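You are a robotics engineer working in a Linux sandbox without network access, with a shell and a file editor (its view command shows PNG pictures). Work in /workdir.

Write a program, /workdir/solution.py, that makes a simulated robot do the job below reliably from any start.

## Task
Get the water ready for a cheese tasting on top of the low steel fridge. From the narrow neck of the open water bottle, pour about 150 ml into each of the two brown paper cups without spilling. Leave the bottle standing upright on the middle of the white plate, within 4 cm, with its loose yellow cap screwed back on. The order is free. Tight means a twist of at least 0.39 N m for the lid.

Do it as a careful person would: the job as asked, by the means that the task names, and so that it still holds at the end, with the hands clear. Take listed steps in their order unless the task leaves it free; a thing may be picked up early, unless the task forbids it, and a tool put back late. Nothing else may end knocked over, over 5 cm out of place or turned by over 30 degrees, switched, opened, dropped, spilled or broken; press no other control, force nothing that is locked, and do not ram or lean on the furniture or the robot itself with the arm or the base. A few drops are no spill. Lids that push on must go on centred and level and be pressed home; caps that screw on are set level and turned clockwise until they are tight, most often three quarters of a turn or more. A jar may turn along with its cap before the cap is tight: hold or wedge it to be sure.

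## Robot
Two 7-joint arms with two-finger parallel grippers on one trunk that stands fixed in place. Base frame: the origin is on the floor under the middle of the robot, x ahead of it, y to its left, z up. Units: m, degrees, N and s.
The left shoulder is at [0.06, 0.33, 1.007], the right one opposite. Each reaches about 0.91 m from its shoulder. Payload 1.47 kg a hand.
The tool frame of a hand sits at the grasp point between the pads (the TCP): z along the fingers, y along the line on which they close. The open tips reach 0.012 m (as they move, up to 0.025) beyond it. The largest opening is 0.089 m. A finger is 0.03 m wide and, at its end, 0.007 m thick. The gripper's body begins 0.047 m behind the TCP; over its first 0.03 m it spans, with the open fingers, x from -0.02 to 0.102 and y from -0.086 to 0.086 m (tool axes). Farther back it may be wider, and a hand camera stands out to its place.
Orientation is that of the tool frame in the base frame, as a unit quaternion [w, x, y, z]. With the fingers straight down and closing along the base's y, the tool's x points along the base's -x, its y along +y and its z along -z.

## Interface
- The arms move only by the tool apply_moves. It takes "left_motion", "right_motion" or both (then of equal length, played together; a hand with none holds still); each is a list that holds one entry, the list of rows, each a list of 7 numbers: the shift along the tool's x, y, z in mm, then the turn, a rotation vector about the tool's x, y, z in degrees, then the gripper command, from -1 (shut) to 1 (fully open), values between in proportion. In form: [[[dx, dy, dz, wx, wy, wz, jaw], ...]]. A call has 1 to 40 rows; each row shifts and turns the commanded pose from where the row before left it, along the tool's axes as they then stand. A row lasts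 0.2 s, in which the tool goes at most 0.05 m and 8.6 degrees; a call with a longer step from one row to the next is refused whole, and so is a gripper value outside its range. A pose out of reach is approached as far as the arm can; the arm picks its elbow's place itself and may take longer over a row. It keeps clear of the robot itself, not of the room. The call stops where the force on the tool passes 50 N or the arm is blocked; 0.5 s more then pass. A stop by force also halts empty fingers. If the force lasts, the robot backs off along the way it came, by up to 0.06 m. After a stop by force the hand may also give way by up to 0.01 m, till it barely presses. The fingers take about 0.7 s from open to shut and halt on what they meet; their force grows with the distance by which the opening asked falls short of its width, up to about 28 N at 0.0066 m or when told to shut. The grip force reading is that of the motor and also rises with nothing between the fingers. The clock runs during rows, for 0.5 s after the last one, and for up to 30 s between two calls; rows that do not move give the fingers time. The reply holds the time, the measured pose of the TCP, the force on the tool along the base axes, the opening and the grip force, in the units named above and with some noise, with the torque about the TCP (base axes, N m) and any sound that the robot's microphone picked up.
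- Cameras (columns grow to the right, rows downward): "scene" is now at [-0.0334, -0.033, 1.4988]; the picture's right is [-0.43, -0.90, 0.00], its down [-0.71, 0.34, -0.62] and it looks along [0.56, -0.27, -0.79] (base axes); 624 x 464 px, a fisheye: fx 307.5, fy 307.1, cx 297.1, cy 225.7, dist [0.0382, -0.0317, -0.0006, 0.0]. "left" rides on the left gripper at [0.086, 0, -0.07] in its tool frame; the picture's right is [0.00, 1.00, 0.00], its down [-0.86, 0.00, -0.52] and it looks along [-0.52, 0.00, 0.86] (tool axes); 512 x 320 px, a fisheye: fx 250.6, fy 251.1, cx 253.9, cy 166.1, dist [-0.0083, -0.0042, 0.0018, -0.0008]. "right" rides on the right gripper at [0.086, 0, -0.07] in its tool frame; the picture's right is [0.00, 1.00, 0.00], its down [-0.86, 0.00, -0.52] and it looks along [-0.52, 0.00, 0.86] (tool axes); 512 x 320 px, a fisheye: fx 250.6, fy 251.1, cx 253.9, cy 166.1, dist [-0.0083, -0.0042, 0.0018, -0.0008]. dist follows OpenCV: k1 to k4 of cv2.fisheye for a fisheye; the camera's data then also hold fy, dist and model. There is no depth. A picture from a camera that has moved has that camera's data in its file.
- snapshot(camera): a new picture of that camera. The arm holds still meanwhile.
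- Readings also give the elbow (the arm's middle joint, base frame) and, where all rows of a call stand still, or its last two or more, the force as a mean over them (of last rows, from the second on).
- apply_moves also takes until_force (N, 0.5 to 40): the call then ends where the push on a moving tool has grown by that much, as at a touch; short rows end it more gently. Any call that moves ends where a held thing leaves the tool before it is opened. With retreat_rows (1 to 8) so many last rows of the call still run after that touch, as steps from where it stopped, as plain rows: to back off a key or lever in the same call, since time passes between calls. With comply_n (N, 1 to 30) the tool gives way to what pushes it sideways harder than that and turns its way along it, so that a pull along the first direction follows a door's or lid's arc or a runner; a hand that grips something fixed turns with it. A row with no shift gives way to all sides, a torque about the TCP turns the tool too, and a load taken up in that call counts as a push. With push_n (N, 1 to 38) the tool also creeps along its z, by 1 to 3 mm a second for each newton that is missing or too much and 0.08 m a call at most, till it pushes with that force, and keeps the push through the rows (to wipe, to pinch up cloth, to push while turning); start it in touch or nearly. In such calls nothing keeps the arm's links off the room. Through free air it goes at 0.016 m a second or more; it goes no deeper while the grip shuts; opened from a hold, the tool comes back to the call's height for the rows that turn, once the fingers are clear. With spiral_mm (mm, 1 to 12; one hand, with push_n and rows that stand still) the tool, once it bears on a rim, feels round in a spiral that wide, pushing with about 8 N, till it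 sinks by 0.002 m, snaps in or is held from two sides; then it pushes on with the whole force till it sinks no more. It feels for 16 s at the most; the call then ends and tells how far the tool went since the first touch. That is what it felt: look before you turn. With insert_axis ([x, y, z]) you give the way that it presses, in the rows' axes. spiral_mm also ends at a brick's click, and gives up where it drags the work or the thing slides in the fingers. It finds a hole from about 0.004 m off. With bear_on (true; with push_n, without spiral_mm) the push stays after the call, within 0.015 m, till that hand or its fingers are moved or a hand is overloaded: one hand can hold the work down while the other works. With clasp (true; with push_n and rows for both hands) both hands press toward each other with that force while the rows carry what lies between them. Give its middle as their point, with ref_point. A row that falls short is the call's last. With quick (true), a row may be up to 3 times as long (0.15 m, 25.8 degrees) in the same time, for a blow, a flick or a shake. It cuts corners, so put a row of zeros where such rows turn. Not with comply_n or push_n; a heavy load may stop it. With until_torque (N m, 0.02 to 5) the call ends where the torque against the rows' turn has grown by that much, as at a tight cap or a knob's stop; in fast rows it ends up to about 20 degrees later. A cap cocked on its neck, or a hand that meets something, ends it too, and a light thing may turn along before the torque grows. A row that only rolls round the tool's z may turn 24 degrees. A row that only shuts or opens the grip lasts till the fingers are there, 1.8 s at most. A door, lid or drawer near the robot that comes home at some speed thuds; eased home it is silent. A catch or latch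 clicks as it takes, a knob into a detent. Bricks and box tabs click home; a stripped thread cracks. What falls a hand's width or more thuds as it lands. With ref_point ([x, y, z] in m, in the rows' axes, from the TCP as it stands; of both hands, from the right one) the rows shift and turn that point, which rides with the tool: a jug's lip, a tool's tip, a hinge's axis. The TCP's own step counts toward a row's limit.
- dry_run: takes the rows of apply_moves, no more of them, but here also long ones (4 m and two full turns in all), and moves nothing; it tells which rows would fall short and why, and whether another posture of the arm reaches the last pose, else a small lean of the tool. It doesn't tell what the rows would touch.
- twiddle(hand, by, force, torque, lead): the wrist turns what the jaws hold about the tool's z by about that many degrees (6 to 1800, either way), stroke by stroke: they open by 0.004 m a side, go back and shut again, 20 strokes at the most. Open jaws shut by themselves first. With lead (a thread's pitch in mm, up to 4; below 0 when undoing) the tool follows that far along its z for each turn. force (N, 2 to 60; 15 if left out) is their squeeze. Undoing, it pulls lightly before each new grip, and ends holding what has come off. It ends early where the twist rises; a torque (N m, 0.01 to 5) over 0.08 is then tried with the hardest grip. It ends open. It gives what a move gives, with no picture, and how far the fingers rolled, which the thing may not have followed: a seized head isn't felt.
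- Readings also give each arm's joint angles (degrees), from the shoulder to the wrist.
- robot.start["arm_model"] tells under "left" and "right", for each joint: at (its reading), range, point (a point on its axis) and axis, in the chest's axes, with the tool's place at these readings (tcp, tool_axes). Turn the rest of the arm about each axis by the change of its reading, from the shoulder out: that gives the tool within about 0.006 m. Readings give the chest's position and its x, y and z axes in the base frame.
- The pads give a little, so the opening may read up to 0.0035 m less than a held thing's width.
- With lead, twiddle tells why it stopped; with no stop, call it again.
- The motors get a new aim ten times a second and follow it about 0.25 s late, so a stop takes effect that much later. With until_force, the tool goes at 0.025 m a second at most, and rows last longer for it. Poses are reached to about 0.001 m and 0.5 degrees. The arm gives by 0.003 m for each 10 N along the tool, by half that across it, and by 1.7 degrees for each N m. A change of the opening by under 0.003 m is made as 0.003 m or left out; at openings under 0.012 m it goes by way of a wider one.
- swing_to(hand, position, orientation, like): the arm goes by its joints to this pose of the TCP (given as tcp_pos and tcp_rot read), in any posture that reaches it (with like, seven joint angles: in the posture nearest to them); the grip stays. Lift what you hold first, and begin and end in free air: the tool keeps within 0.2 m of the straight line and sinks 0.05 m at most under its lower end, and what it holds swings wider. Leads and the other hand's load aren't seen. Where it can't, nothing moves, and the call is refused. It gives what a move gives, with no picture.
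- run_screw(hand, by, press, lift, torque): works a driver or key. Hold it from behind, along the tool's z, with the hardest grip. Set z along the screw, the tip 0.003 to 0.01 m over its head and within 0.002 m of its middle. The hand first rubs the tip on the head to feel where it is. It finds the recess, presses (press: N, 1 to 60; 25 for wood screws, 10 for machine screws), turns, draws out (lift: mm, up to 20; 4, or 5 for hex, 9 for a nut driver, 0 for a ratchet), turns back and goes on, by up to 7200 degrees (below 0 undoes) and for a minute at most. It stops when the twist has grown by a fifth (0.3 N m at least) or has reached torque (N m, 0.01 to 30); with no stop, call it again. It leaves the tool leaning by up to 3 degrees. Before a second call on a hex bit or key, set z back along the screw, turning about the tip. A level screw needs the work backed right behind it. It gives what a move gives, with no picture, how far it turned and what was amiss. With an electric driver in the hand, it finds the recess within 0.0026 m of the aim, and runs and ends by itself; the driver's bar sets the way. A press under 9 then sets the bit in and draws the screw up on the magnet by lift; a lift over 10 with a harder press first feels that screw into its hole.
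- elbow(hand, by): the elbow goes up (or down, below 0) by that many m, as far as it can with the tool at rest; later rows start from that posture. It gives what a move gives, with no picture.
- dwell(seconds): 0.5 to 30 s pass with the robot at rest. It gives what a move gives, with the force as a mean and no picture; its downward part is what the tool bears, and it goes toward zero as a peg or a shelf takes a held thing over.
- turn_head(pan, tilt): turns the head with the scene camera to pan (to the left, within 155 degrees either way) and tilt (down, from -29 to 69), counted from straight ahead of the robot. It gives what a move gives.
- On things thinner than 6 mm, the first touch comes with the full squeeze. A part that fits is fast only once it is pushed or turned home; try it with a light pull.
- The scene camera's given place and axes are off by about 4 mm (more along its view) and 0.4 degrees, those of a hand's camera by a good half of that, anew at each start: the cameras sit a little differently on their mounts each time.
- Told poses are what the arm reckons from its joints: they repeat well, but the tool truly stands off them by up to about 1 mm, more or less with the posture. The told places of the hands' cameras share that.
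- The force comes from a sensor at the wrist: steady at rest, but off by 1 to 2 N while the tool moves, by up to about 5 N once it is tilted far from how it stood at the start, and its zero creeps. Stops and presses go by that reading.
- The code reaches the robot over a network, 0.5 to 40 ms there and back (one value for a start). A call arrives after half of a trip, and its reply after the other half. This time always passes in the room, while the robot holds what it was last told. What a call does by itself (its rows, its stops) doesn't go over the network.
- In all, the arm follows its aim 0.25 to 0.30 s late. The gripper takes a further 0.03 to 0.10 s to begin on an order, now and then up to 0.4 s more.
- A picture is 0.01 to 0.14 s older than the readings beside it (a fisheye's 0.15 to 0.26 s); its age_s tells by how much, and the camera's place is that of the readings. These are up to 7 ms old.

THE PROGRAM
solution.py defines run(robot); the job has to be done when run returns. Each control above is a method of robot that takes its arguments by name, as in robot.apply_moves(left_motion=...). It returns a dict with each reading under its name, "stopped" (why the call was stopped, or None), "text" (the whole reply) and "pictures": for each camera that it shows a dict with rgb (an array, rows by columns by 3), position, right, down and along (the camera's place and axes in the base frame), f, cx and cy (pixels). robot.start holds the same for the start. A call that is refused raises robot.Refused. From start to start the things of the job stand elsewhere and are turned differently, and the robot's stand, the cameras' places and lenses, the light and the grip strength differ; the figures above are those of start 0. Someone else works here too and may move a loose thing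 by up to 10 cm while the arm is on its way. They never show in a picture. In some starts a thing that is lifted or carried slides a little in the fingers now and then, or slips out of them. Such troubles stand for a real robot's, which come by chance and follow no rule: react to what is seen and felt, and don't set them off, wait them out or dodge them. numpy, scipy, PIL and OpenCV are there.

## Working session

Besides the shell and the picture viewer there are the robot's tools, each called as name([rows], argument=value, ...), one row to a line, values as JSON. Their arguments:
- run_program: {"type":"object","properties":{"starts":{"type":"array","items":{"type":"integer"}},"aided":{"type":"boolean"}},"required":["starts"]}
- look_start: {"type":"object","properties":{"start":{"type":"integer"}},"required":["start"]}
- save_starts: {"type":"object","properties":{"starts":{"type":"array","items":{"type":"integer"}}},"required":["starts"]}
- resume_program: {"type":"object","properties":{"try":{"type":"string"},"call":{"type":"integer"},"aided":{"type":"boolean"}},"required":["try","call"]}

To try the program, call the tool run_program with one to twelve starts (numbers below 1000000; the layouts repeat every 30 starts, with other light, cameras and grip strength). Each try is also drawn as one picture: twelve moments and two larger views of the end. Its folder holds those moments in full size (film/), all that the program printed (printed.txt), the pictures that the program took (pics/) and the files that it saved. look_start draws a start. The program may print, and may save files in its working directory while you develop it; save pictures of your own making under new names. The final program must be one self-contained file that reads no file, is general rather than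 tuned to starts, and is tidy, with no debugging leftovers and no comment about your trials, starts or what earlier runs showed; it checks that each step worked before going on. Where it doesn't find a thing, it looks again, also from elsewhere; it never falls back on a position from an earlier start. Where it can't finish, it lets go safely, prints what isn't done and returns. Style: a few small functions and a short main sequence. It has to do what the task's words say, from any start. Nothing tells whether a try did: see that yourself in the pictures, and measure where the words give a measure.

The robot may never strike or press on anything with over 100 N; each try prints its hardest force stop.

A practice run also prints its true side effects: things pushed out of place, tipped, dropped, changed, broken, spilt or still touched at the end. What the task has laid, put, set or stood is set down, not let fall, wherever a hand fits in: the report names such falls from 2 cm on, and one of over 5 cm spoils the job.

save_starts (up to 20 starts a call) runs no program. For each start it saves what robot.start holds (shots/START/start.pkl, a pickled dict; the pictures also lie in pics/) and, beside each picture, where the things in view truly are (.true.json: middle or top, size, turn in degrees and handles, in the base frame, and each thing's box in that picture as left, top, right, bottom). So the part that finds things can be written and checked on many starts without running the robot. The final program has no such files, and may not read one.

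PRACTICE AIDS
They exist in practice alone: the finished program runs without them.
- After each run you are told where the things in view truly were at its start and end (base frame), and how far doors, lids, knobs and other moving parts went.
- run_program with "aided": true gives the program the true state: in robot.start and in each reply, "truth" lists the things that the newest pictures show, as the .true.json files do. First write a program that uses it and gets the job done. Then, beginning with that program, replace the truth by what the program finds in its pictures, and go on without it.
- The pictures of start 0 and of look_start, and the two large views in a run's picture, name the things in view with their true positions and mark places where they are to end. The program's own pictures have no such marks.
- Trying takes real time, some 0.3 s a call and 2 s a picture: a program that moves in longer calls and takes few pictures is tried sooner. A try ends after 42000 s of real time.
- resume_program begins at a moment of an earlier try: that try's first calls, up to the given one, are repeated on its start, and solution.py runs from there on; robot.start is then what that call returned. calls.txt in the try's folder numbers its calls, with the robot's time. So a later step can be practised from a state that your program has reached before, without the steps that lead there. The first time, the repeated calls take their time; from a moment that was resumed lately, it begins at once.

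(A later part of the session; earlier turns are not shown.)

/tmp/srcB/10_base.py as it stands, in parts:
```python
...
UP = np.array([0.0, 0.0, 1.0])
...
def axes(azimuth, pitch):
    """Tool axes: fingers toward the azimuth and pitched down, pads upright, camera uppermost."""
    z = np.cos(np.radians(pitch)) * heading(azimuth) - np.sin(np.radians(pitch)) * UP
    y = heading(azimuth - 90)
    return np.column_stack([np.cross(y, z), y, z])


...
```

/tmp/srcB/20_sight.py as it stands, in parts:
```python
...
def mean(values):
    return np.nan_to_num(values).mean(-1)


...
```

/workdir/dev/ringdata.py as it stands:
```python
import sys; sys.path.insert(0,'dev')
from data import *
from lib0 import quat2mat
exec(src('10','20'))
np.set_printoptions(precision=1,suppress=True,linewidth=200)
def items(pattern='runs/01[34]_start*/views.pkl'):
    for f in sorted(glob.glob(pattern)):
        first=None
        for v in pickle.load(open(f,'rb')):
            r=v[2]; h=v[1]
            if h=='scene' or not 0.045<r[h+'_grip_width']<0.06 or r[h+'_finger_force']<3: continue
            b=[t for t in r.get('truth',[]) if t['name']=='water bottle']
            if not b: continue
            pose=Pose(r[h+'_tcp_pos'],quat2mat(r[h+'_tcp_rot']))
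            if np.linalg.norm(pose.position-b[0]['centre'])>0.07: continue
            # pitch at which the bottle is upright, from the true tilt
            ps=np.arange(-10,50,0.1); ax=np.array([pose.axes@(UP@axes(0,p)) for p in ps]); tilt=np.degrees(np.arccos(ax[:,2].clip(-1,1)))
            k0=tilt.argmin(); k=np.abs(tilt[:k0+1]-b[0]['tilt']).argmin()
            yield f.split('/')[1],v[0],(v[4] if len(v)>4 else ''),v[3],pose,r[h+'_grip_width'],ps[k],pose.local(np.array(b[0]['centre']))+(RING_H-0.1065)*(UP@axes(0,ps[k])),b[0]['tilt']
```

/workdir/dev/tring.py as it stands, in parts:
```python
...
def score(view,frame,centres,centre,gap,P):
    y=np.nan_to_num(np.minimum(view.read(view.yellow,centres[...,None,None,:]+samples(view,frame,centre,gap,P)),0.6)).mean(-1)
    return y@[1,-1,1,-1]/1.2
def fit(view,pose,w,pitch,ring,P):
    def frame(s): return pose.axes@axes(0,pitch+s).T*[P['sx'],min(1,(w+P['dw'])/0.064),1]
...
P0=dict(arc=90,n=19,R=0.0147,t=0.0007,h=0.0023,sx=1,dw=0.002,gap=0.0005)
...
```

```bash
cd /workdir && cat > dev/tring2.py <<'E'
from tring import *
S=[d for d in D if d[2] not in('pour','cap_height') and not (d[0]=='014_start11' and d[1]>35) and (d[0],d[1]) not in (('013_start7',86),('013_start7',51))]
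S=S[::2]+[d for d in S[1::2] if d[2]=='steady_bottle']
def local(d,P):
    run,n,who,view,pose,w,tp,tr,tilt=d
    sy=min(1,(w+P['dw'])/0.064); frame=lambda s: pose.axes@axes(0,tp+s).T*[1+P['k']*(1-sy),sy,1]
    c0=START[run,n]
    def cost(x):
        cc=c0+frame(0)@x[:3]/1000; return -score(view,frame(x[3]),cc,cc,P['gap'],P)
    r=minimize(cost,np.zeros(4),method='Nelder-Mead',options=dict(initial_simplex=np.vstack([np.zeros(4),np.diag([2,1,1,3])]),xatol=0.05,fatol=1e-4))
    return [*(1000*axes(0,tp)@(pose.local(c0+frame(0)@r.x[:3]/1000)-tr)),r.x[3],-r.fun,tp]
START={}
for d in S:
    run,n,who,view,pose,w,tp,tr,tilt=d; p0=min((0,10,17,24),key=lambda p:abs(p-tp+2))
    START[run,n]=pose.position+pose.axes@fit(view,pose,w,p0,0.076*(UP@axes(0,p0)),P0)[0]
for ch in [{},dict(k=1),dict(k=1,dw=0),dict(k=1,dw=-0.002),dict(k=0.5,dw=0),dict(k=1,dw=0,h=0.002),dict(k=1,dw=0,h=0.002,t=0.0005),dict(k=1,dw=0,h=0.002,t=0.001),dict(k=1,dw=0,h=0.0018),dict(k=1,dw=0,h=0.002,R=0.0142),dict(k=1,dw=0,h=0.002,arc=75),dict(k=1,dw=0,h=0.002,gap=0.0003),dict(k=1,dw=0,h=0.002,gap=0.0008)]:
    P={**P0,'k':0,**ch}; R=np.array([local(d,P) for d in S]); g=[R[:,5]<5,(R[:,5]>5)&(R[:,5]<14),R[:,5]>14]
    print(ch,'q %.3f'%R[:,4].mean(),*[f'| {R[m,:4].mean(0)} sd {R[m,:4].std(0)}' for m in g])
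E
python3 dev/tring2.py
```

```text
{} q 0.642 | [ 7.6 -0.5 -2.4 -1.5] sd [1.5 2.6 1.2 2.3] | [ 4.2 -0.4 -1.2  2.7] sd [1.2 2.2 1.8 0.9] | [ 2.5 -1.2  0.5  4.7] sd [1.5 2.4 1.9 1.6]
{'k': 1} q 0.608 | [ 8.7 -0.5 -2.6 -2.5] sd [1.4 2.6 1.3 2.2] | [ 4.8 -0.4 -1.3  1. ] sd [1.2 2.2 1.8 0.9] | [ 3.1 -1.2  1.6  4.5] sd [1.3 2.4 1.5 4.2]
{'k': 1, 'dw': 0} q 0.566 | [ 8.6 -0.6 -3.4 -6.1] sd [2.3 2.6 1.2 2.1] | [ 3.4 -0.4 -0.8  0.3] sd [1.3 2.1 2.  1.2] | [ 2.3 -1.2  2.7  3.2] sd [1.3 2.3 2.1 4.7]
{'k': 1, 'dw': -0.002} q 0.522 | [ 8.7 -0.5 -4.  -8.4] sd [2.  2.9 1.7 1.2] | [ 1.9 -0.4 -0.3 -0.4] sd [1.1 2.1 1.8 1.1] | [ 1.2 -1.2  2.3 -3.3] sd [1.3 2.2 2.  1.8]
{'k': 0.5, 'dw': 0} q 0.597 | [ 7.2 -0.5 -2.7 -3.9] sd [1.7 2.6 1.  1.5] | [ 3.  -0.4 -0.7  1.2] sd [1.3 2.1 2.  1.1] | [ 1.8 -1.2  2.8  5.2] sd [1.3 2.3 1.6 4.2]
{'k': 1, 'dw': 0, 'h': 0.002} q 0.648 | [ 3.2 -0.4 -1.1 -0.9] sd [1.7 2.4 1.1 1. ] | [ 2.4 -0.4 -0.5 -0.2] sd [1.3 2.1 1.9 1.2] | [ 2.1 -1.2  2.4  0.5] sd [1.4 2.3 1.8 3.9]
{'k': 1, 'dw': 0, 'h': 0.002, 't': 0.0005} q 0.679 | [ 2.4 -0.4 -0.9 -0.6] sd [1.7 2.4 1.3 0.3] | [ 1.8 -0.4 -0.2 -0.2] sd [1.4 2.1 1.9 1.2] | [ 1.8 -1.2  2.6 -1.2] sd [1.4 2.3 1.7 2.2]
{'k': 1, 'dw': 0, 'h': 0.002, 't': 0.001} q 0.576 | [ 4.6 -0.4 -1.7 -2.1] sd [1.7 2.4 1.3 0.8] | [ 3.5 -0.4 -1.1 -0.9] sd [1.3 2.2 1.8 1.2] | [ 2.8 -1.2  1.   0.5] sd [1.5 2.3 2.  2.1]
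{'k': 1, 'dw': 0, 'h': 0.0018} q 0.671 | [ 1.6 -0.4 -0.4  0.6] sd [1.9 2.4 1.2 0.5] | [ 1.8 -0.4 -0.2 -0.2] sd [1.4 2.1 1.9 1.2] | [ 2.  -1.2  1.9 -2. ] sd [1.5 2.3 1.9 1.1]
{'k': 1, 'dw': 0, 'h': 0.002, 'R': 0.0142} q 0.641 | [ 1.4 -0.4 -1.2 -2.2] sd [1.8 2.3 1.1 1.7] | [ 0.7 -0.4  0.  -0.2] sd [1.3 2.1 1.9 1.2] | [ 0.9 -1.2  3.5  1.5] sd [1.3 2.2 2.  4.8]
{'k': 1, 'dw': 0, 'h': 0.002, 'arc': 75} q 0.719 | [ 3.6 -0.4 -1.5 -2.1] sd [1.9 2.4 1.2 0.9] | [ 2.8 -0.4 -0.8 -0.9] sd [1.3 2.1 2.  1.1] | [ 1.6 -1.2  5.1  8.1] sd [1.5 2.3 2.6 5.4]
{'k': 1, 'dw': 0, 'h': 0.002, 'gap': 0.0003} q 0.451 | [ 2.9 -0.4 -1.  -0.8] sd [1.7 2.4 1.2 0.9] | [ 2.4 -0.4 -0.5 -0.2] sd [1.3 2.1 1.9 1.1] | [ 2.2 -1.2  1.5 -1.9] sd [1.4 2.3 2.1 1.7]
{'k': 1, 'dw': 0, 'h': 0.002, 'gap': 0.0008} q 0.787 | [ 4.  -0.4 -1.5 -2. ] sd [1.7 2.4 1.1 1.9] | [ 2.5 -0.4 -0.5  0. ] sd [1.3 2.1 2.  1.4] | [ 1.8 -1.2  2.6 -1.2] sd [1.5 2.3 1.7 2.6]
```

```bash
cd /workdir && ls && wc -l src/*.py dev/*.py && cat src/10_base.py
```

```text
__pycache__
dev
pics
runs
shots
solution.py
src
start0
view
   106 src/10_base.py
   178 src/20_sight.py
    96 src/30_arm.py
   139 src/40_plan.py
   124 src/50_job.py
   260 src/60_steps.py
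    34 dev/cam.py
    15 dev/caps.py
    19 dev/data.py
    23 dev/dbg.py
    41 dev/e1.py
    38 dev/e2.py
    43 dev/e3.py
    34 dev/e4.py
    14 dev/e5.py
    32 dev/e6.py
    13 dev/e7.py
    11 dev/f2.py
    25 dev/f3.py
    64 dev/fake.py
    28 dev/fitlev.py
    26 dev/fitlev2.py
   115 dev/lib0.py
    19 dev/ringdata.py
    11 dev/sheet.py
    15 dev/show.py
    15 dev/t1.py
    18 dev/tb.py
    13 dev/tc.py
    21 dev/tc2.py
    19 dev/tclose.py
    26 dev/tik.py
    30 dev/tlinks.py
    17 dev/top.py
    16 dev/tp.py
    27 dev/tplan.py
    19 dev/tprof.py
    25 dev/tq.py
    92 dev/trace.py
    32 dev/tring.py
    18 dev/tring2.py
    21 dev/tw.py
    21 dev/tw2.py
    24 dev/tw3.py
    17 dev/tw4.py
    29 dev/tw5.py
  2023 total
"""Pour two cups of water, screw the cap on the bottle and stand the bottle on the plate."""
from contextlib import suppress
from functools import partial

import cv2
import numpy as np
from scipy import ndimage
from scipy.spatial import cKDTree
from scipy.spatial.transform import Rotation

# Sizes in metres; heights count from the foot of the thing.
TOP = 0.87
BOTTLE_H, BOTTLE_R, MOUTH_R = 0.213, 0.032, 0.0125
RING_H, RING_R = 0.198, 0.0154
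CUP_H, CUP_R = 0.112, 0.0442
CAP_H, CAP_R = 0.013, 0.016
PLATE_H, PLATE_R, PLATE_FLOOR = 0.02, 0.099, 0.009
CLUTTER_H = 0.11
# Where the bottle is held, and how high its foot is carried.
GRASP_H, CLEAR_H = 0.118, 0.15
# Grips on the bottle as pitch and offset: the steeper ones pass over a cup, the level one leaves the neck free.
LIFTING_GRIPS, STEADYING_GRIP = ((10, 0), (17, 0.003), (24, 0.007)), (0, 0.006)
# The most that the edge of a cap stands above the ring once it is set on, and once it is screwed down.
SEATED, TIGHT = 0.0105, 0.0068

# The robot: openings, points in the tool frame, and the head's mast as x, y, radius and height.
WIDE, CAP_OPENING = 0.089, 0.05
CAMERA, FINGER_CORNER = (0.086, 0, -0.07), (-0.015, 0, 0.0245)
MAST = (-0.05, 0, 0.06, 0.7)
# Balls that fill a finger (outward from its pad, z, radius), the hand (x, y, z, radius)
# and the forearm (along the wrist's hinge, toward the elbow, radius).
FINGER_BALLS = ((0.001, 0.003, 0.015), (0.004, -0.02, 0.016), (0.01, -0.042, 0.018), (0.022, -0.068, 0.02))
HAND_BALLS = ((0, 0.025, -0.07, 0.024), (0, 0.016, -0.11, 0.036), (0.092, 0, -0.072, 0.024), (0, 0, -0.17, 0.042),
              (0, 0, -0.215, 0.045), (0, 0, -0.25, 0.045), (-0.038, 0, -0.245, 0.048))
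FOREARM_BALLS = ((0.01, 0, 0.045), (-0.06, 0, 0.043), (-0.06, 0.06, 0.04), (-0.03, 0.11, 0.045), (0, 0.16, 0.048),
                 (0, 0.22, 0.05), (0, 0.33, 0.065))

# Pouring, in millilitres: the aim, the flow a second, and how far the tilt runs ahead to keep up that flow.
SERVING, FLOW, HEAD = 150, 10, 45
# What the bottle keeps at a tilt in degrees.
KEPT, TILTS = (-200, 25, 88, 171, 260, 324, 378, 412, 444, 461, 470), (120, 96, 92, 88, 84, 81, 78, 75, 70, 65, 60)

CUPS = ("first cup", "second cup")
UP = np.array([0.0, 0.0, 1.0])


class Trouble(Exception):
    """A step that can't be done."""


# ---------------------------------------------------------------- geometry

def turn(vector):
    return Rotation.from_rotvec(vector).as_matrix()


def turn_between(a, b):
    """The rotation vector that takes the axes a to the axes b."""
    return Rotation.from_matrix(b @ a.swapaxes(-1, -2)).as_rotvec()


def heading(azimuth):
    return np.array([np.cos(np.radians(azimuth)), np.sin(np.radians(azimuth)), 0.0])


def bearing(vector):
    return np.degrees(np.arctan2(vector[1], vector[0]))


def above(xy, height):
    return np.array([xy[0], xy[1], TOP + height])


def axes(azimuth, pitch):
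    """Tool axes: fingers toward the azimuth and pitched down, pads upright, camera uppermost."""
    z = np.cos(np.radians(pitch)) * heading(azimuth) - np.sin(np.radians(pitch)) * UP
    y = heading(azimuth - 90)
    return np.column_stack([np.cross(y, z), y, z])


class Pose:
    """A place with axes in the base frame, or a stack of them."""

    def __init__(self, position, frame):
        self.position, self.axes = np.array(position, float), np.array(frame)

    def moved(self, shift):
        return Pose(self.position + shift, self.axes)

    def local(self, point):
        return (point - self.position) @ self.axes

    def toward(self, other, share):
        return Pose(self.position + share * (other.position - self.position),
                    turn(share * turn_between(self.axes, other.axes)) @ self.axes)

    def gap(self, other):
        """Metres and degrees to the other pose."""
        return (np.linalg.norm(other.position - self.position),
                np.degrees(np.linalg.norm(turn_between(self.axes, other.axes))))


def grid(centre, reach, step):
    """Points of a square grid round a centre, as rows by columns by 2."""
    offsets = np.arange(-reach, reach + step / 2, step)
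    return np.stack(np.meshgrid(centre[0] + offsets, centre[1] + offsets, indexing="ij"), -1)
```

```bash
cd /workdir && cat src/20_sight.py
```

```text
# ---------------------------------------------------------------- sight

class View:
    """One picture, split into colour cues that can be read at points of the room."""

    def __init__(self, picture):
        self.picture = picture
        self.position = np.array(picture["position"])
        self.axes = np.array([picture[k] for k in ("right", "down", "along")])
        rgb = cv2.GaussianBlur(picture["rgb"].astype(np.float32), (0, 0), 0.7)
        rgb /= np.median(rgb[rgb.min(2) > 25], axis=0)
        red, green, blue = np.moveaxis(rgb + 0.05, 2, 0)
        warm, ruddy = np.log(red / blue), np.log(red / green)
        lit = (red > 0.3) & (ruddy < 0.85)
        self.light = np.log((red + green + blue) / 3)
        self.cool = -warm
        self.brown = np.clip(warm / 0.3 - 0.8, 0, 1) * np.clip(ruddy / 0.1 - 0.7, 0, 1) * lit
        self.yellow = np.clip((green - blue) / (green + 0.2), 0, 1) * (ruddy < 0.55)

    def pixels(self, points):
        x, y, z = np.moveaxis((points - self.position) @ self.axes.T, -1, 0)
        off = np.hypot(x, y) + 1e-9
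        angle = np.arctan2(off, z)
        bent = angle * np.polyval([*self.picture["dist"][::-1], 1], np.minimum(angle, 1.2) ** 2) / off
        return (self.picture["cx"] + self.picture["f"] * bent * x,
                self.picture["cy"] + self.picture["fy"] * bent * y)

    def read(self, cue, points):
        """The cue where the points show; nan outside the picture."""
        u, v = self.pixels(points)
        return ndimage.map_coordinates(cue, [v, u], order=1, cval=np.nan)

    def circle(self, cue, xy, radius, height, angles):
        """The cue along level circles; the angles count from the side that faces the camera."""
        toward = self.position[:2] - xy
        angle = np.arctan2(toward[..., 1:], toward[..., :1]) + np.radians(angles)
        x, y = xy[..., :1] + radius * np.cos(angle), xy[..., 1:] + radius * np.sin(angle)
        return self.read(cue, np.stack(np.broadcast_arrays(x, y, TOP + height), -1))

    def step(self, cue, xy, radius, height, angles, gap):
        """How much higher the cue is just inside the circles than just outside."""
        return self.circle(cue, xy, radius - gap, height, angles) - self.circle(cue, xy, radius + gap, height, angles)


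def mean(values):
    return np.nan_to_num(values).mean(-1)


def around(count):
    return np.arange(count) * 360 / count


def sleeve_score(view, xy):
    front = [-50, -25, 0, 25, 50]
    sleeve = sum(mean(view.circle(view.brown, xy, 0.029 + 0.12 * h, h, front)) for h in (0.03, 0.055, 0.08)) / 3
    return sleeve * (1 - mean(view.circle(view.brown, xy, 0.03, CUP_H, around(6))))


def rim_score(view, xy):
    light, cool = (view.step(cue, xy, CUP_R, CUP_H, around(60), 0.0012) for cue in (view.light, view.cool))
    return mean(np.minimum(np.hypot(light, 2 * cool), 0.2)) / 0.2


def cup_score(view, xy):
    pale = mean(np.clip(view.step(view.light, xy, CUP_R, CUP_H, around(12), 0.006), -0.1, 0.2)) / 0.2
    return sleeve_score(view, xy) + 0.5 * pale


def ring_score(view, xy, foot):
    ring, outside, inside = (-view.circle(view.cool, xy, r, foot + RING_H, around(12)) for r in (0.0145, 0.025, 0.004))
    return mean(np.clip(ring - np.maximum(outside, 0.5 * (inside + outside)), -0.1, 0.25)) / 0.25


def neck_score(view, xy, foot, frame):
    """The thin ring from close by, on a bottle with those axes."""
    centres = np.insert(xy, 2, TOP + foot + RING_H + 0.001, axis=-1)[..., None, :]
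    spokes = np.array([heading(angle) for angle in around(36)]) @ frame.T
    inside, ring, outside = (view.read(view.yellow, centres + r * spokes) for r in (0.0115, 0.0147, 0.0178))
    return mean(ring - np.maximum(inside, outside)) / 0.2


def bottle_score(view, xy, foot):
    label, band = (view.circle(view.cool, xy, BOTTLE_R, foot + h, [-50, -25, 0, 25, 50]) for h in (0.098, 0.068))
    return ring_score(view, xy, foot) + 0.4 * mean(np.clip((band - 2 * np.abs(label)) / 0.4, -0.5, 1))


def cap_score(view, xy, foot=0.0):
    inside, outside = (view.circle(view.yellow, xy, r, foot + CAP_H - 0.004, around(10)) for r in (0.011, 0.025))
    return mean(np.minimum(inside, 0.6) - 1.5 * outside) / 0.6


def outline_score(view, xy, foot=0.0):
    """The cap from close by: its lower edge on the near side, its upper edge on the far side."""
    far = np.cos(np.radians(around(48))) * np.linalg.norm(view.position[:2] - xy, axis=-1, keepdims=True) < CAP_R
    return sum(mean(view.step(view.yellow, xy, 0.0153, foot + 0.012 * far, around(48), gap)) for gap in (0.001, 0.002))


def closed_score(view, xy, foot):
    return cap_score(view, xy, foot + RING_H + 0.005)


def plate_score(view, xy):
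    return mean(np.clip(view.step(view.light, xy, PLATE_R, PLATE_H, around(24), 0.007), -0.1, 0.2)) / 0.2


def peak(views, score, points, apart_from=()):
    """The point with the best mean score over the views, and that score."""
    total = sum(score(view, points) for view in views) / len(views)
    for other in apart_from:
        total[np.linalg.norm(points - other, axis=-1) < 2 * CUP_R] = 0
    best = np.unravel_index(total.argmax(), total.shape)
    return points[best], total[best]


def front_edge(views):
    """How far ahead the fridge top begins: where its steel meets the darker front."""
    x, y = np.meshgrid(np.arange(0.25, 0.6, 0.004), np.arange(-0.25, 0.35, 0.01), indexing="ij")
    points = np.dstack([x, y, np.full(x.shape, TOP)])
    rise = sum(np.nan_to_num(view.read(view.light, points + [0.012, 0, 0]) - view.read(view.light, points - [0.012, 0, 0]))
               for view in views)
    return x[np.median(rise, 1).argmax(), 0]


def clutter_points(views, front, known):
    """Places on the top where most views show something other than steel or the known pillars."""
    xy = grid((front + 0.5, 0.0), 0.48, 0.008)
    points = np.dstack([xy, np.full(xy.shape[:2], TOP)])
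    votes = []
    for view in views:
        edges = ndimage.gaussian_gradient_magnitude(view.light, 1.0)
        busy = (edges > 0.05) | (view.light < -0.7) | (np.abs(view.cool) > 0.25)
        vote = view.read(ndimage.binary_closing(busy, iterations=3).astype(float), points)
        for x, y, radius, height in known:
            for share in np.linspace(0, height, 8) / (view.position[2] - TOP):
                vote[np.linalg.norm(xy + share * (view.position[:2] - xy) - (x, y), axis=2) < radius + 0.016] = np.nan
        votes.append(vote)
    votes = np.array(votes)
    filled = ndimage.binary_opening(np.nansum(votes, 0) >= 0.75 * np.isfinite(votes).sum(0).clip(2))
    return xy[::2, ::2][filled[::2, ::2]]


def band_profile(view, frame, centres, heights):
    """How yellow the near side of the neck is at heights above ring centres, for a bottle with those axes."""
    angles = np.radians(np.arange(-60, 61, 15))
    near = np.array([[(-RING_R * np.cos(a), RING_R * np.sin(a), h) for a in angles] for h in heights])
    return mean(np.minimum(view.read(view.yellow, centres[..., None, None, :] + near @ frame.T), 0.6))


def ring_in_hand(view, frame, guess):
    """The centre of the ring of a bottle with these axes between the fingers, and how well it fits."""
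    sides = np.array([[(-0.004, s * r, h) for s in (-1, 1) for h in (-0.001, 0.001)] for r in (0.0141, 0.0159)])

    def score(view, centres):
        width = mean(np.minimum(view.read(view.yellow, centres[..., None, None, :] + sides @ frame.T), 0.6))
        return (band_profile(view, frame, centres, (-0.0035, -0.0015, 0.0015, 0.004)) @ [-0.5, 0.5, 0.5, -0.5]
                + width @ [0.5, -0.5]) / 0.9

    for reach, step in (((0.022, 0.008, 0.028), 0.0015), ((0.003, 0.0015, 0.0015), 0.0003)):
        offsets = np.stack(np.meshgrid(*(np.arange(-r, r + step / 2, step) for r in reach)), -1)
        guess, quality = peak([view], score, guess + offsets @ frame.T)
    return guess, quality


def cap_lift(view, frame, ring):
    """How high the cap's lower edge is above the centre of the ring."""
    heights = np.arange(0.0038, 0.012, 0.0002)
    return heights[band_profile(view, frame, ring, heights) > 0.3].min(initial=np.inf)


def water_in_cup(view, xy, expected):
    """Millilitres in the cup, from the edge of the water, which is bluer and darker than the paper."""
    levels = np.arange(0.004, 0.1, 0.0005)[:, None]
    radii = 0.0279 + 0.111 * levels
    volumes = np.cumsum(np.pi * radii ** 2 * 0.0005e6)
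    edge = view.step(view.cool - 0.5 * view.light, xy, radii, levels, np.arange(50, 311, 4), 0.0012)
    score = mean(np.clip(edge, -0.15, 0.15)) * np.exp(-0.5 * ((volumes - expected) / 100) ** 2)
    return volumes[score.argmax()]
```

```bash
cd /workdir && cat src/30_arm.py
```

```text
# ---------------------------------------------------------------- arms

class Hand:
    """One arm with its gripper and camera; both hands share one dict of the latest readings."""

    def __init__(self, robot, side, readings):
        self.robot, self.side, self.readings = robot, side, readings
        self.model = {name: np.array(value) for name, value in readings["arm_model"][side].items()}
        self.shoulder = readings["chest position"] + self.model["point"][0]
        self.outward = 1 if side == "left" else -1
        self.opening, self.holds, self.home = WIDE, None, None
        # Where the load was taken, the pitch of the hand at which it is upright, and where the tool has the bottle's ring.
        self.origin, self.pitch, self.ring = None, None, None

    def __getitem__(self, name):
        return self.readings[f"{self.side}_{name}"]

    def call(self, control, **arguments):
        self.readings.update(getattr(self.robot, control)(**arguments))

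    @property
    def pose(self):
        return Pose(self["tcp_pos"], Rotation.from_quat(np.roll(self["tcp_rot"], -1)).as_matrix())

    def rows(self, poses, speed):
        """Rows that lead straight from pose to pose and end with one at rest."""
        track = [self.pose]
        for goal in poses:
            metres, degrees = track[-1].gap(goal)
            count = int(max(metres / 0.04, degrees / 8) / speed) + 1
            track += [track[-1].toward(goal, k / count) for k in range(1, count + 1)]
        return [[*(1000 * a.local(b.position)).tolist(), *np.degrees(turn_between(a.axes, b.axes) @ a.axes).tolist(),
                 2 * self.opening / WIDE - 1] for a, b in zip(track, track[1:] + track[-1:])]

    def can_follow(self, poses):
        return "fall short" not in self.robot.dry_run(**{f"{self.side}_motion": [self.rows(poses, np.inf)]})["text"]

    def play(self, rows, **options):
        """Whether the rows ran to their end."""
        for first in range(0, len(rows), 40):
            self.call("apply_moves", **{f"{self.side}_motion": [rows[first:first + 40]]}, **options)
            if self.readings["stopped"]:
                return False
        return True

    def go(self, *poses, speed=1.0):
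        done = self.play(self.rows(poses, speed))
        metres, degrees = self.pose.gap(poses[-1])
        if not done or metres > 0.008 or degrees > 4:
            raise Trouble(f"the {self.side} arm did not get to its place")

    def swing(self, pose, joint_angles):
        """Go to the pose in a posture like that, or else as the posture comes."""
        try:
            self.call("swing_to", hand=self.side, position=pose.position.tolist(), like=joint_angles,
                      orientation=np.roll(Rotation.from_matrix(pose.axes).as_quat(), 1).tolist())
        except self.robot.Refused:
            self.go(pose)

    def feel(self, pose):
        """Creep toward the pose; whether something was touched on the way."""
        return not self.play(self.rows([pose], 0.06), until_force=4)

    def set_down(self, pose):
        """Lower the load till it touches, which should be near that pose."""
        self.go(pose.moved(0.035 * UP), speed=0.5)
        if not self.feel(pose.moved(-0.02 * UP)):
            raise Trouble(f"the {self.holds} does not touch down")

    def grip(self, opening):
        self.opening = opening
        self.play([[0, 0, 0, 0, 0, 0, 2 * opening / WIDE - 1]])

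    def close_on(self, name, width, squeeze):
        before = self.opening
        self.grip(width - squeeze)
        if not self.is_full() or self["grip_width"] > width + 0.004:
            self.grip(before)
            raise Trouble(f"the {self.side} hand missed the {name}")
        self.holds, self.origin = name, self.pose

    def is_full(self):
        return self["grip_width"] > self.opening + 0.002

    def let_go(self):
        self.grip(WIDE if self.holds == "bottle" else CAP_OPENING)
        self.holds = self.ring = None

    def weight(self):
        self.call("dwell", seconds=1.0)
        return -self["mean force"][2]

    def look(self):
        return View(self.robot.snapshot(camera=self.side)["pictures"][self.side])
```

```bash
cd /workdir && cat src/40_plan.py src/50_job.py
```

```text
# ---------------------------------------------------------------- planning

def skeleton(hand, angles):
    """The tool's poses and each joint's point and axis, for rows of joint angles."""
    model, points, spins = hand.model, [], []
    origin, frame = hand.readings["chest position"], np.tile(np.eye(3), (len(angles), 1, 1))
    for point, spin, angle in zip(model["point"], model["axis"], np.radians(angles - model["at"]).T):
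        points.append(origin + frame @ point)
        spins.append(frame @ spin)
        frame = frame @ turn(np.outer(angle, spin))
        origin = points[-1] - frame @ point
    return Pose(origin + frame @ model["tcp"], frame @ model["tool_axes"].T), np.stack(points, 1), np.stack(spins, 1)


def foresee(hand, ways):
    """Step by step along all ways at once: the joint angles that the arm takes, and by how much it misses."""
    angles, start = np.tile(hand["joint angles"], (len(ways), 1)), hand.pose
    for poses in zip(*ways):
        goal = Pose([pose.position for pose in poses], [pose.axes for pose in poses])
        for share in np.linspace(0, 1, 17)[1:]:
            aim = start.toward(goal, share)
            for _ in range(3):
                tool, points, spins = skeleton(hand, angles)
                miss = np.hstack([aim.position - tool.position, 0.25 * turn_between(tool.axes, aim.axes)])
                effect = np.dstack([np.cross(spins, tool.position[:, None] - points), 0.25 * spins])
                step = effect @ np.linalg.solve(effect.swapaxes(1, 2) @ effect + 1e-4 * np.eye(6), miss[..., None])
                angles = angles + np.degrees(step[..., 0])
            yield angles, np.linalg.norm(miss, axis=1)
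        start = goal


def balls(hand, angles, opening, load=()):
    """Centres and radii of balls that enclose the hand, its load and the forearm, for rows of joint angles."""
    tool, points, spins = skeleton(hand, angles)
    parts = [*((0, opening / 2 + y, z, radius) for y, z, radius in FINGER_BALLS), *HAND_BALLS]
    parts = np.array([*parts, *((x, -y, z, radius) for x, y, z, radius in parts if y), *load])
    forearm = np.array(FOREARM_BALLS)
    centres = np.hstack([tool.position[:, None] + parts[:, :3] @ tool.axes.swapaxes(1, 2),
                         points[:, 5:6] + forearm[:, :2] @ np.stack([spins[:, 5], hand.outward * spins[:, 4]], 1)])
    return centres, np.concatenate([parts[:, 3], forearm[:, 2]])


def bottle_balls(hand):
    axis = UP @ axes(0, hand.pitch)
    return [(*((h - GRASP_H) * axis), r) for h, r in ((0.025, 0.037), (0.065, 0.034), (0.105, 0.034), (0.145, 0.029))]


def room(job, centres, radii, pillars):
    """The least gap from balls to pillars (x, y, radius, height) and clutter, and from the big balls to the top."""
    xy, height = centres[..., :2], centres[..., 2] - TOP
    beside = [(np.linalg.norm(xy - (x, y), axis=-1) - radius, top) for x, y, radius, top in (*pillars, MAST)]
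    beside += [(job.clutter.query(xy)[0] - 0.004, CLUTTER_H), (np.where(radii > 0.039, job.front - xy[..., 0], 1), 0)]
    return np.min([np.hypot(apart.clip(0), (height - top).clip(0)) - radii for apart, top in beside], axis=(0, 2))


def rate(job, hand, ways, pillars, opening, load):
    """For each way the least gap to other things, and the least degrees that a joint has to spare."""
    low, high = hand.model["range"].T
    low = np.maximum(low, [-180, -180, -180, 20, -180, -180, -180])
    gaps, spares = [], []
    for angles, miss in foresee(hand, ways):
        gaps.append(room(job, *balls(hand, angles, opening, load), pillars))
        spares.append(np.minimum(angles - low, high - angles).min(1) * (miss < 0.002))
    return np.min(gaps, axis=0), np.min(spares, axis=0)


def choose(job, hand, options, pillars, opening, load=()):
    """Of options (bonus, poses, label), the poses and label of a roomy one that the arm can follow with ease."""
    bonuses, ways, labels = zip(*options)
    gaps, spares = rate(job, hand, ways, pillars, opening, load)
    merits = np.minimum(gaps, 0.03) + 0.001 * np.minimum(spares, 24) + bonuses
    for best in [k for k in np.argsort(-merits) if gaps[k] > 0 and spares[k] > 6][:25]:
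        if hand.can_follow(ways[best]):
            return ways[best], labels[best]
    raise Trouble(f"there is no free way for the {hand.side} arm")


def azimuths(hand, xy, spread, step):
    """Directions for the fingers, each with a small bonus for pointing away from the shoulder."""
    straight = bearing(xy - hand.shoulder[:2])
    return [(straight + off, -0.0002 * abs(off)) for off in range(-spread, spread + 1, step)]


def waiting(hand, pitch):
    """High over the top. Ways with a load start and end here, which keeps the arm in one posture."""
    return Pose([0.53, 0.34 * hand.outward, 1.36], axes(-20 * hand.outward, pitch))


def parked(hand):
    return waiting(hand, hand.pitch) if hand.holds else Pose([0.33, 0.34 * hand.outward, 1.36], axes(-20 * hand.outward, 45))


def side_pose(xy, height, azimuth, pitch, back=0.0):
    return Pose(above(xy, height) - back * heading(azimuth), axes(azimuth, pitch))


def way_to_bottle(xy, foot, azimuth, pitch, aloof):
    """Down from above and behind to a grip on the standing bottle that lies aloof higher and farther back."""
    return [side_pose(xy, foot + GRASP_H + aloof + up, azimuth, pitch, aloof + back)
            for up, back in ((0.15, 0.06), (0.07, 0.04), (0.02, 0.012), (0, 0))]


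def cap_pose(xy, height, azimuth, pitch):
    """The tool with the lowest corner of its fingers beside a cap whose foot is at that height."""
    frame = axes(azimuth, pitch)
    back = 0.015 if pitch > 85 else 0.009
    return Pose(above(xy, height + 0.002) - frame @ FINGER_CORNER - back * heading(azimuth), frame)


def way_to_cap(xy, azimuth, pitch):
    return [cap_pose(xy, 0.26, azimuth, pitch).moved([-0.06, 0, 0]), *(cap_pose(xy, h, azimuth, pitch) for h in (0.13, 0.035, 0))]


def tipped(azimuth, pitch, side, tilt):
    """Tool axes that tip the bottle forward, at the angle side to the left of the fingers."""
    return turn(np.radians(tilt) * heading(azimuth + side + 90)) @ axes(azimuth, pitch)


def peering_pose(hand, cup, azimuth, side):
    """The camera looks into the cup, past the neck of a bottle that can't run yet."""
    lean = 45 - hand.pitch, np.copysign(29, side)
    frame = tipped(azimuth, hand.pitch, bearing(lean), np.hypot(*lean))
    return Pose(above(cup, 0.33) - 0.07 * heading(azimuth + np.copysign(40, side)) - frame @ CAMERA, frame)


def pouring_pose(hand, cup, azimuth, side, tilt):
    """The lip of the bottle hangs just over the cup."""
    frame, forward = tipped(azimuth, hand.pitch, side, tilt), heading(azimuth + side)
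    sin, cos = np.sin(np.radians(tilt)), np.cos(np.radians(tilt))
    lip = above(cup, max(CUP_H + 0.02, 0.06 + BOTTLE_H * cos + 0.02 * sin)) - 0.016 * forward
    from_ring = (BOTTLE_H - RING_H) * (sin * forward + cos * UP) + MOUTH_R * (cos * forward - sin * UP)
    return Pose(lip - from_ring - frame @ hand.ring, frame)


def lifted(hand, pose):
    """The hand at that pose or over it, with the bottle upright and its foot above the cups."""
    return side_pose(pose.position, max(pose.position[2] - TOP, GRASP_H + CLEAR_H), bearing(pose.axes[:, 1]) + 90, hand.pitch)


# ---------------------------------------------------------------- knowing where things are

class Job:
    """The hands, the places of the things that stand on the top, and how far the work has come."""

    def __init__(self, robot):
        readings = dict(robot.start)
        self.left, self.right = Hand(robot, "left", readings), Hand(robot, "right", readings)
        self.places, self.front, self.clutter = {}, None, None
        # Millilitres seen in each cup, expected there after the latest pour, and left in the bottle.
        self.served, self.expected, self.in_bottle = dict.fromkeys(CUPS, 0.0), dict.fromkeys(CUPS, 0.0), None
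        # The height of what the bottle stands on, and whether the cap is on its neck and tight.
        self.foot, self.capped, self.tight = 0.0, False, False

    def pillars(self, *but):
        sizes = {"bottle": (BOTTLE_R, BOTTLE_H + 0.015), "cap": (CAP_R, CAP_H), "plate": (PLATE_R, PLATE_H)}
        return [(*xy, *sizes.get(name, (CUP_R, CUP_H))) for name, xy in self.places.items() if name not in but]

    def wants_water(self, cup):
        return self.served[cup] < SERVING - 9

    def is_on_plate(self):
        return {"bottle", "plate"} <= set(self.places) and np.linalg.norm(self.places["bottle"] - self.places["plate"]) < 0.025

    def undone(self):
        checks = {**{f"water in the {cup}": not self.wants_water(cup) for cup in CUPS},
                  "cap screwed on": self.tight, "bottle on the plate": self.is_on_plate()}
        return [name for name, done in checks.items() if not done]


def head_view(job):
    return View(job.left.robot.snapshot(camera="scene")["pictures"]["scene"])


def unfold(job):
    """Turn the hand cameras from the trunk to the work."""
    for hand in (job.left, job.right):
        if hand.home is None:
            hand.call("turn_head", pan=0, tilt=45)
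            aside = [0.36, 0.28 * hand.outward, 1.27]
            hand.go(Pose(aside, hand.pose.axes), Pose(aside, axes(-100 * hand.outward, 80)), parked(hand))
            hand.home = hand["joint angles"]


def search(views, score, step, apart_from=()):
    whole_top = grid((0.66, 0.02), 0.56, step)[int(0.2 / step):-int(0.2 / step)]
    return peak(views, score, whole_top, apart_from)


def find_things(job, views):
    """Name to (place, score over the least that counts) for all that should stand on the top."""
    cups = []
    for _ in CUPS:
        rough, quality = search(views, cup_score, 0.01, [xy for xy, _ in cups])
        xy, rim = peak(views, rim_score, grid(rough, 0.03, 0.002))
        cups.append((xy, (quality + rim) / 0.8))
    if set(CUPS) <= set(job.places):
        cups.sort(key=lambda cup: np.subtract(*(np.linalg.norm(cup[0] - job.places[name]) for name in CUPS)))
    found = dict(zip(CUPS, cups))
    for name, score, step, least in (("plate", plate_score, 0.008, 0.5), ("cap", cap_score, 0.005, 0.25),
                                     ("bottle", partial(closed_score if job.capped else bottle_score, foot=job.foot), 0.005, 0.28)):
        if name not in (job.left.holds, job.right.holds) and not (name == "cap" and job.capped):
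            xy, quality = search(views, score, step)
            found[name] = xy, quality / least
    return found


def survey(job):
    """Look over the top from several places, and from further ones while something is missing."""
    for x, z, pitch in ((0.41, 1.27, 28), (0.48, 1.33, 45), (0.36, 1.22, 15)):
        views = []
        for hand in (job.left, job.right):
            stations = [Pose([x, y * hand.outward, z], axes(-80 * y * hand.outward, pitch)) for y in (0.25, 0.1)]
            for pose in [] if hand.holds else [*stations, parked(hand)]:
                hand.go(pose)
                views.append(hand.look())
        views.append(head_view(job))
        found = find_things(job, views)
        missing = [name for name, (_, quality) in found.items() if quality < 1]
        job.places.update({name: xy for name, (xy, quality) in found.items() if quality >= 1})
        if not missing:
            if job.clutter is None:
                job.front = front_edge(views)
                job.clutter = cKDTree(clutter_points(views, job.front, job.pillars()))
            return
    raise Trouble(f"the {' and the '.join(missing)} can't be found")


def locate(views, score, guess, least, name):
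    """The exact place of a thing that should be near the guess."""
    rough, quality = peak(views, score, grid(guess, 0.03, 0.001))
    if quality < least or np.linalg.norm(rough - guess) > 0.02:
        raise Trouble(f"the {name} is not where it was")
    return peak(views, score, grid(rough, 0.0015, 0.0003))[0]


def approach(job, hand, name, poses, score, least):
    """Go through the poses, following the thing by sight; how far from its planned place it is."""
    planned, shift = job.places[name], np.zeros(3)
    for pose in poses:
        hand.go(pose.moved(shift))
        job.places[name] = locate([hand.look()], score, planned, least, name)
        shift = np.append(job.places[name] - planned, 0)
    return shift


def bottle_axes(hand):
    """Forward, left and up of the held bottle; the grip narrows it."""
    return hand.pose.axes @ axes(0, hand.pitch).T * [1, min(1, (hand["grip_width"] + 0.002) / (2 * BOTTLE_R)), 1]


def watch_grip(hand, view):
    """Note where the tool has the bottle's ring; the degrees by which the bottle has swung between the pads."""
    upright = axes(0, hand.pitch)
    guess = (RING_H - GRASP_H) * UP @ upright if hand.ring is None else hand.ring
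    ring, quality = ring_in_hand(view, bottle_axes(hand), hand.pose.position + hand.pose.axes @ guess)
    if quality < 0.45:
        raise Trouble("the bottle does not sit right in the hand")
    ring = hand.pose.local(ring)
    swing = 0 if hand.ring is None else np.degrees((upright @ (hand.ring - ring))[0] / (RING_H - GRASP_H))
    hand.ring, hand.pitch = ring, hand.pitch + swing
    return swing
```

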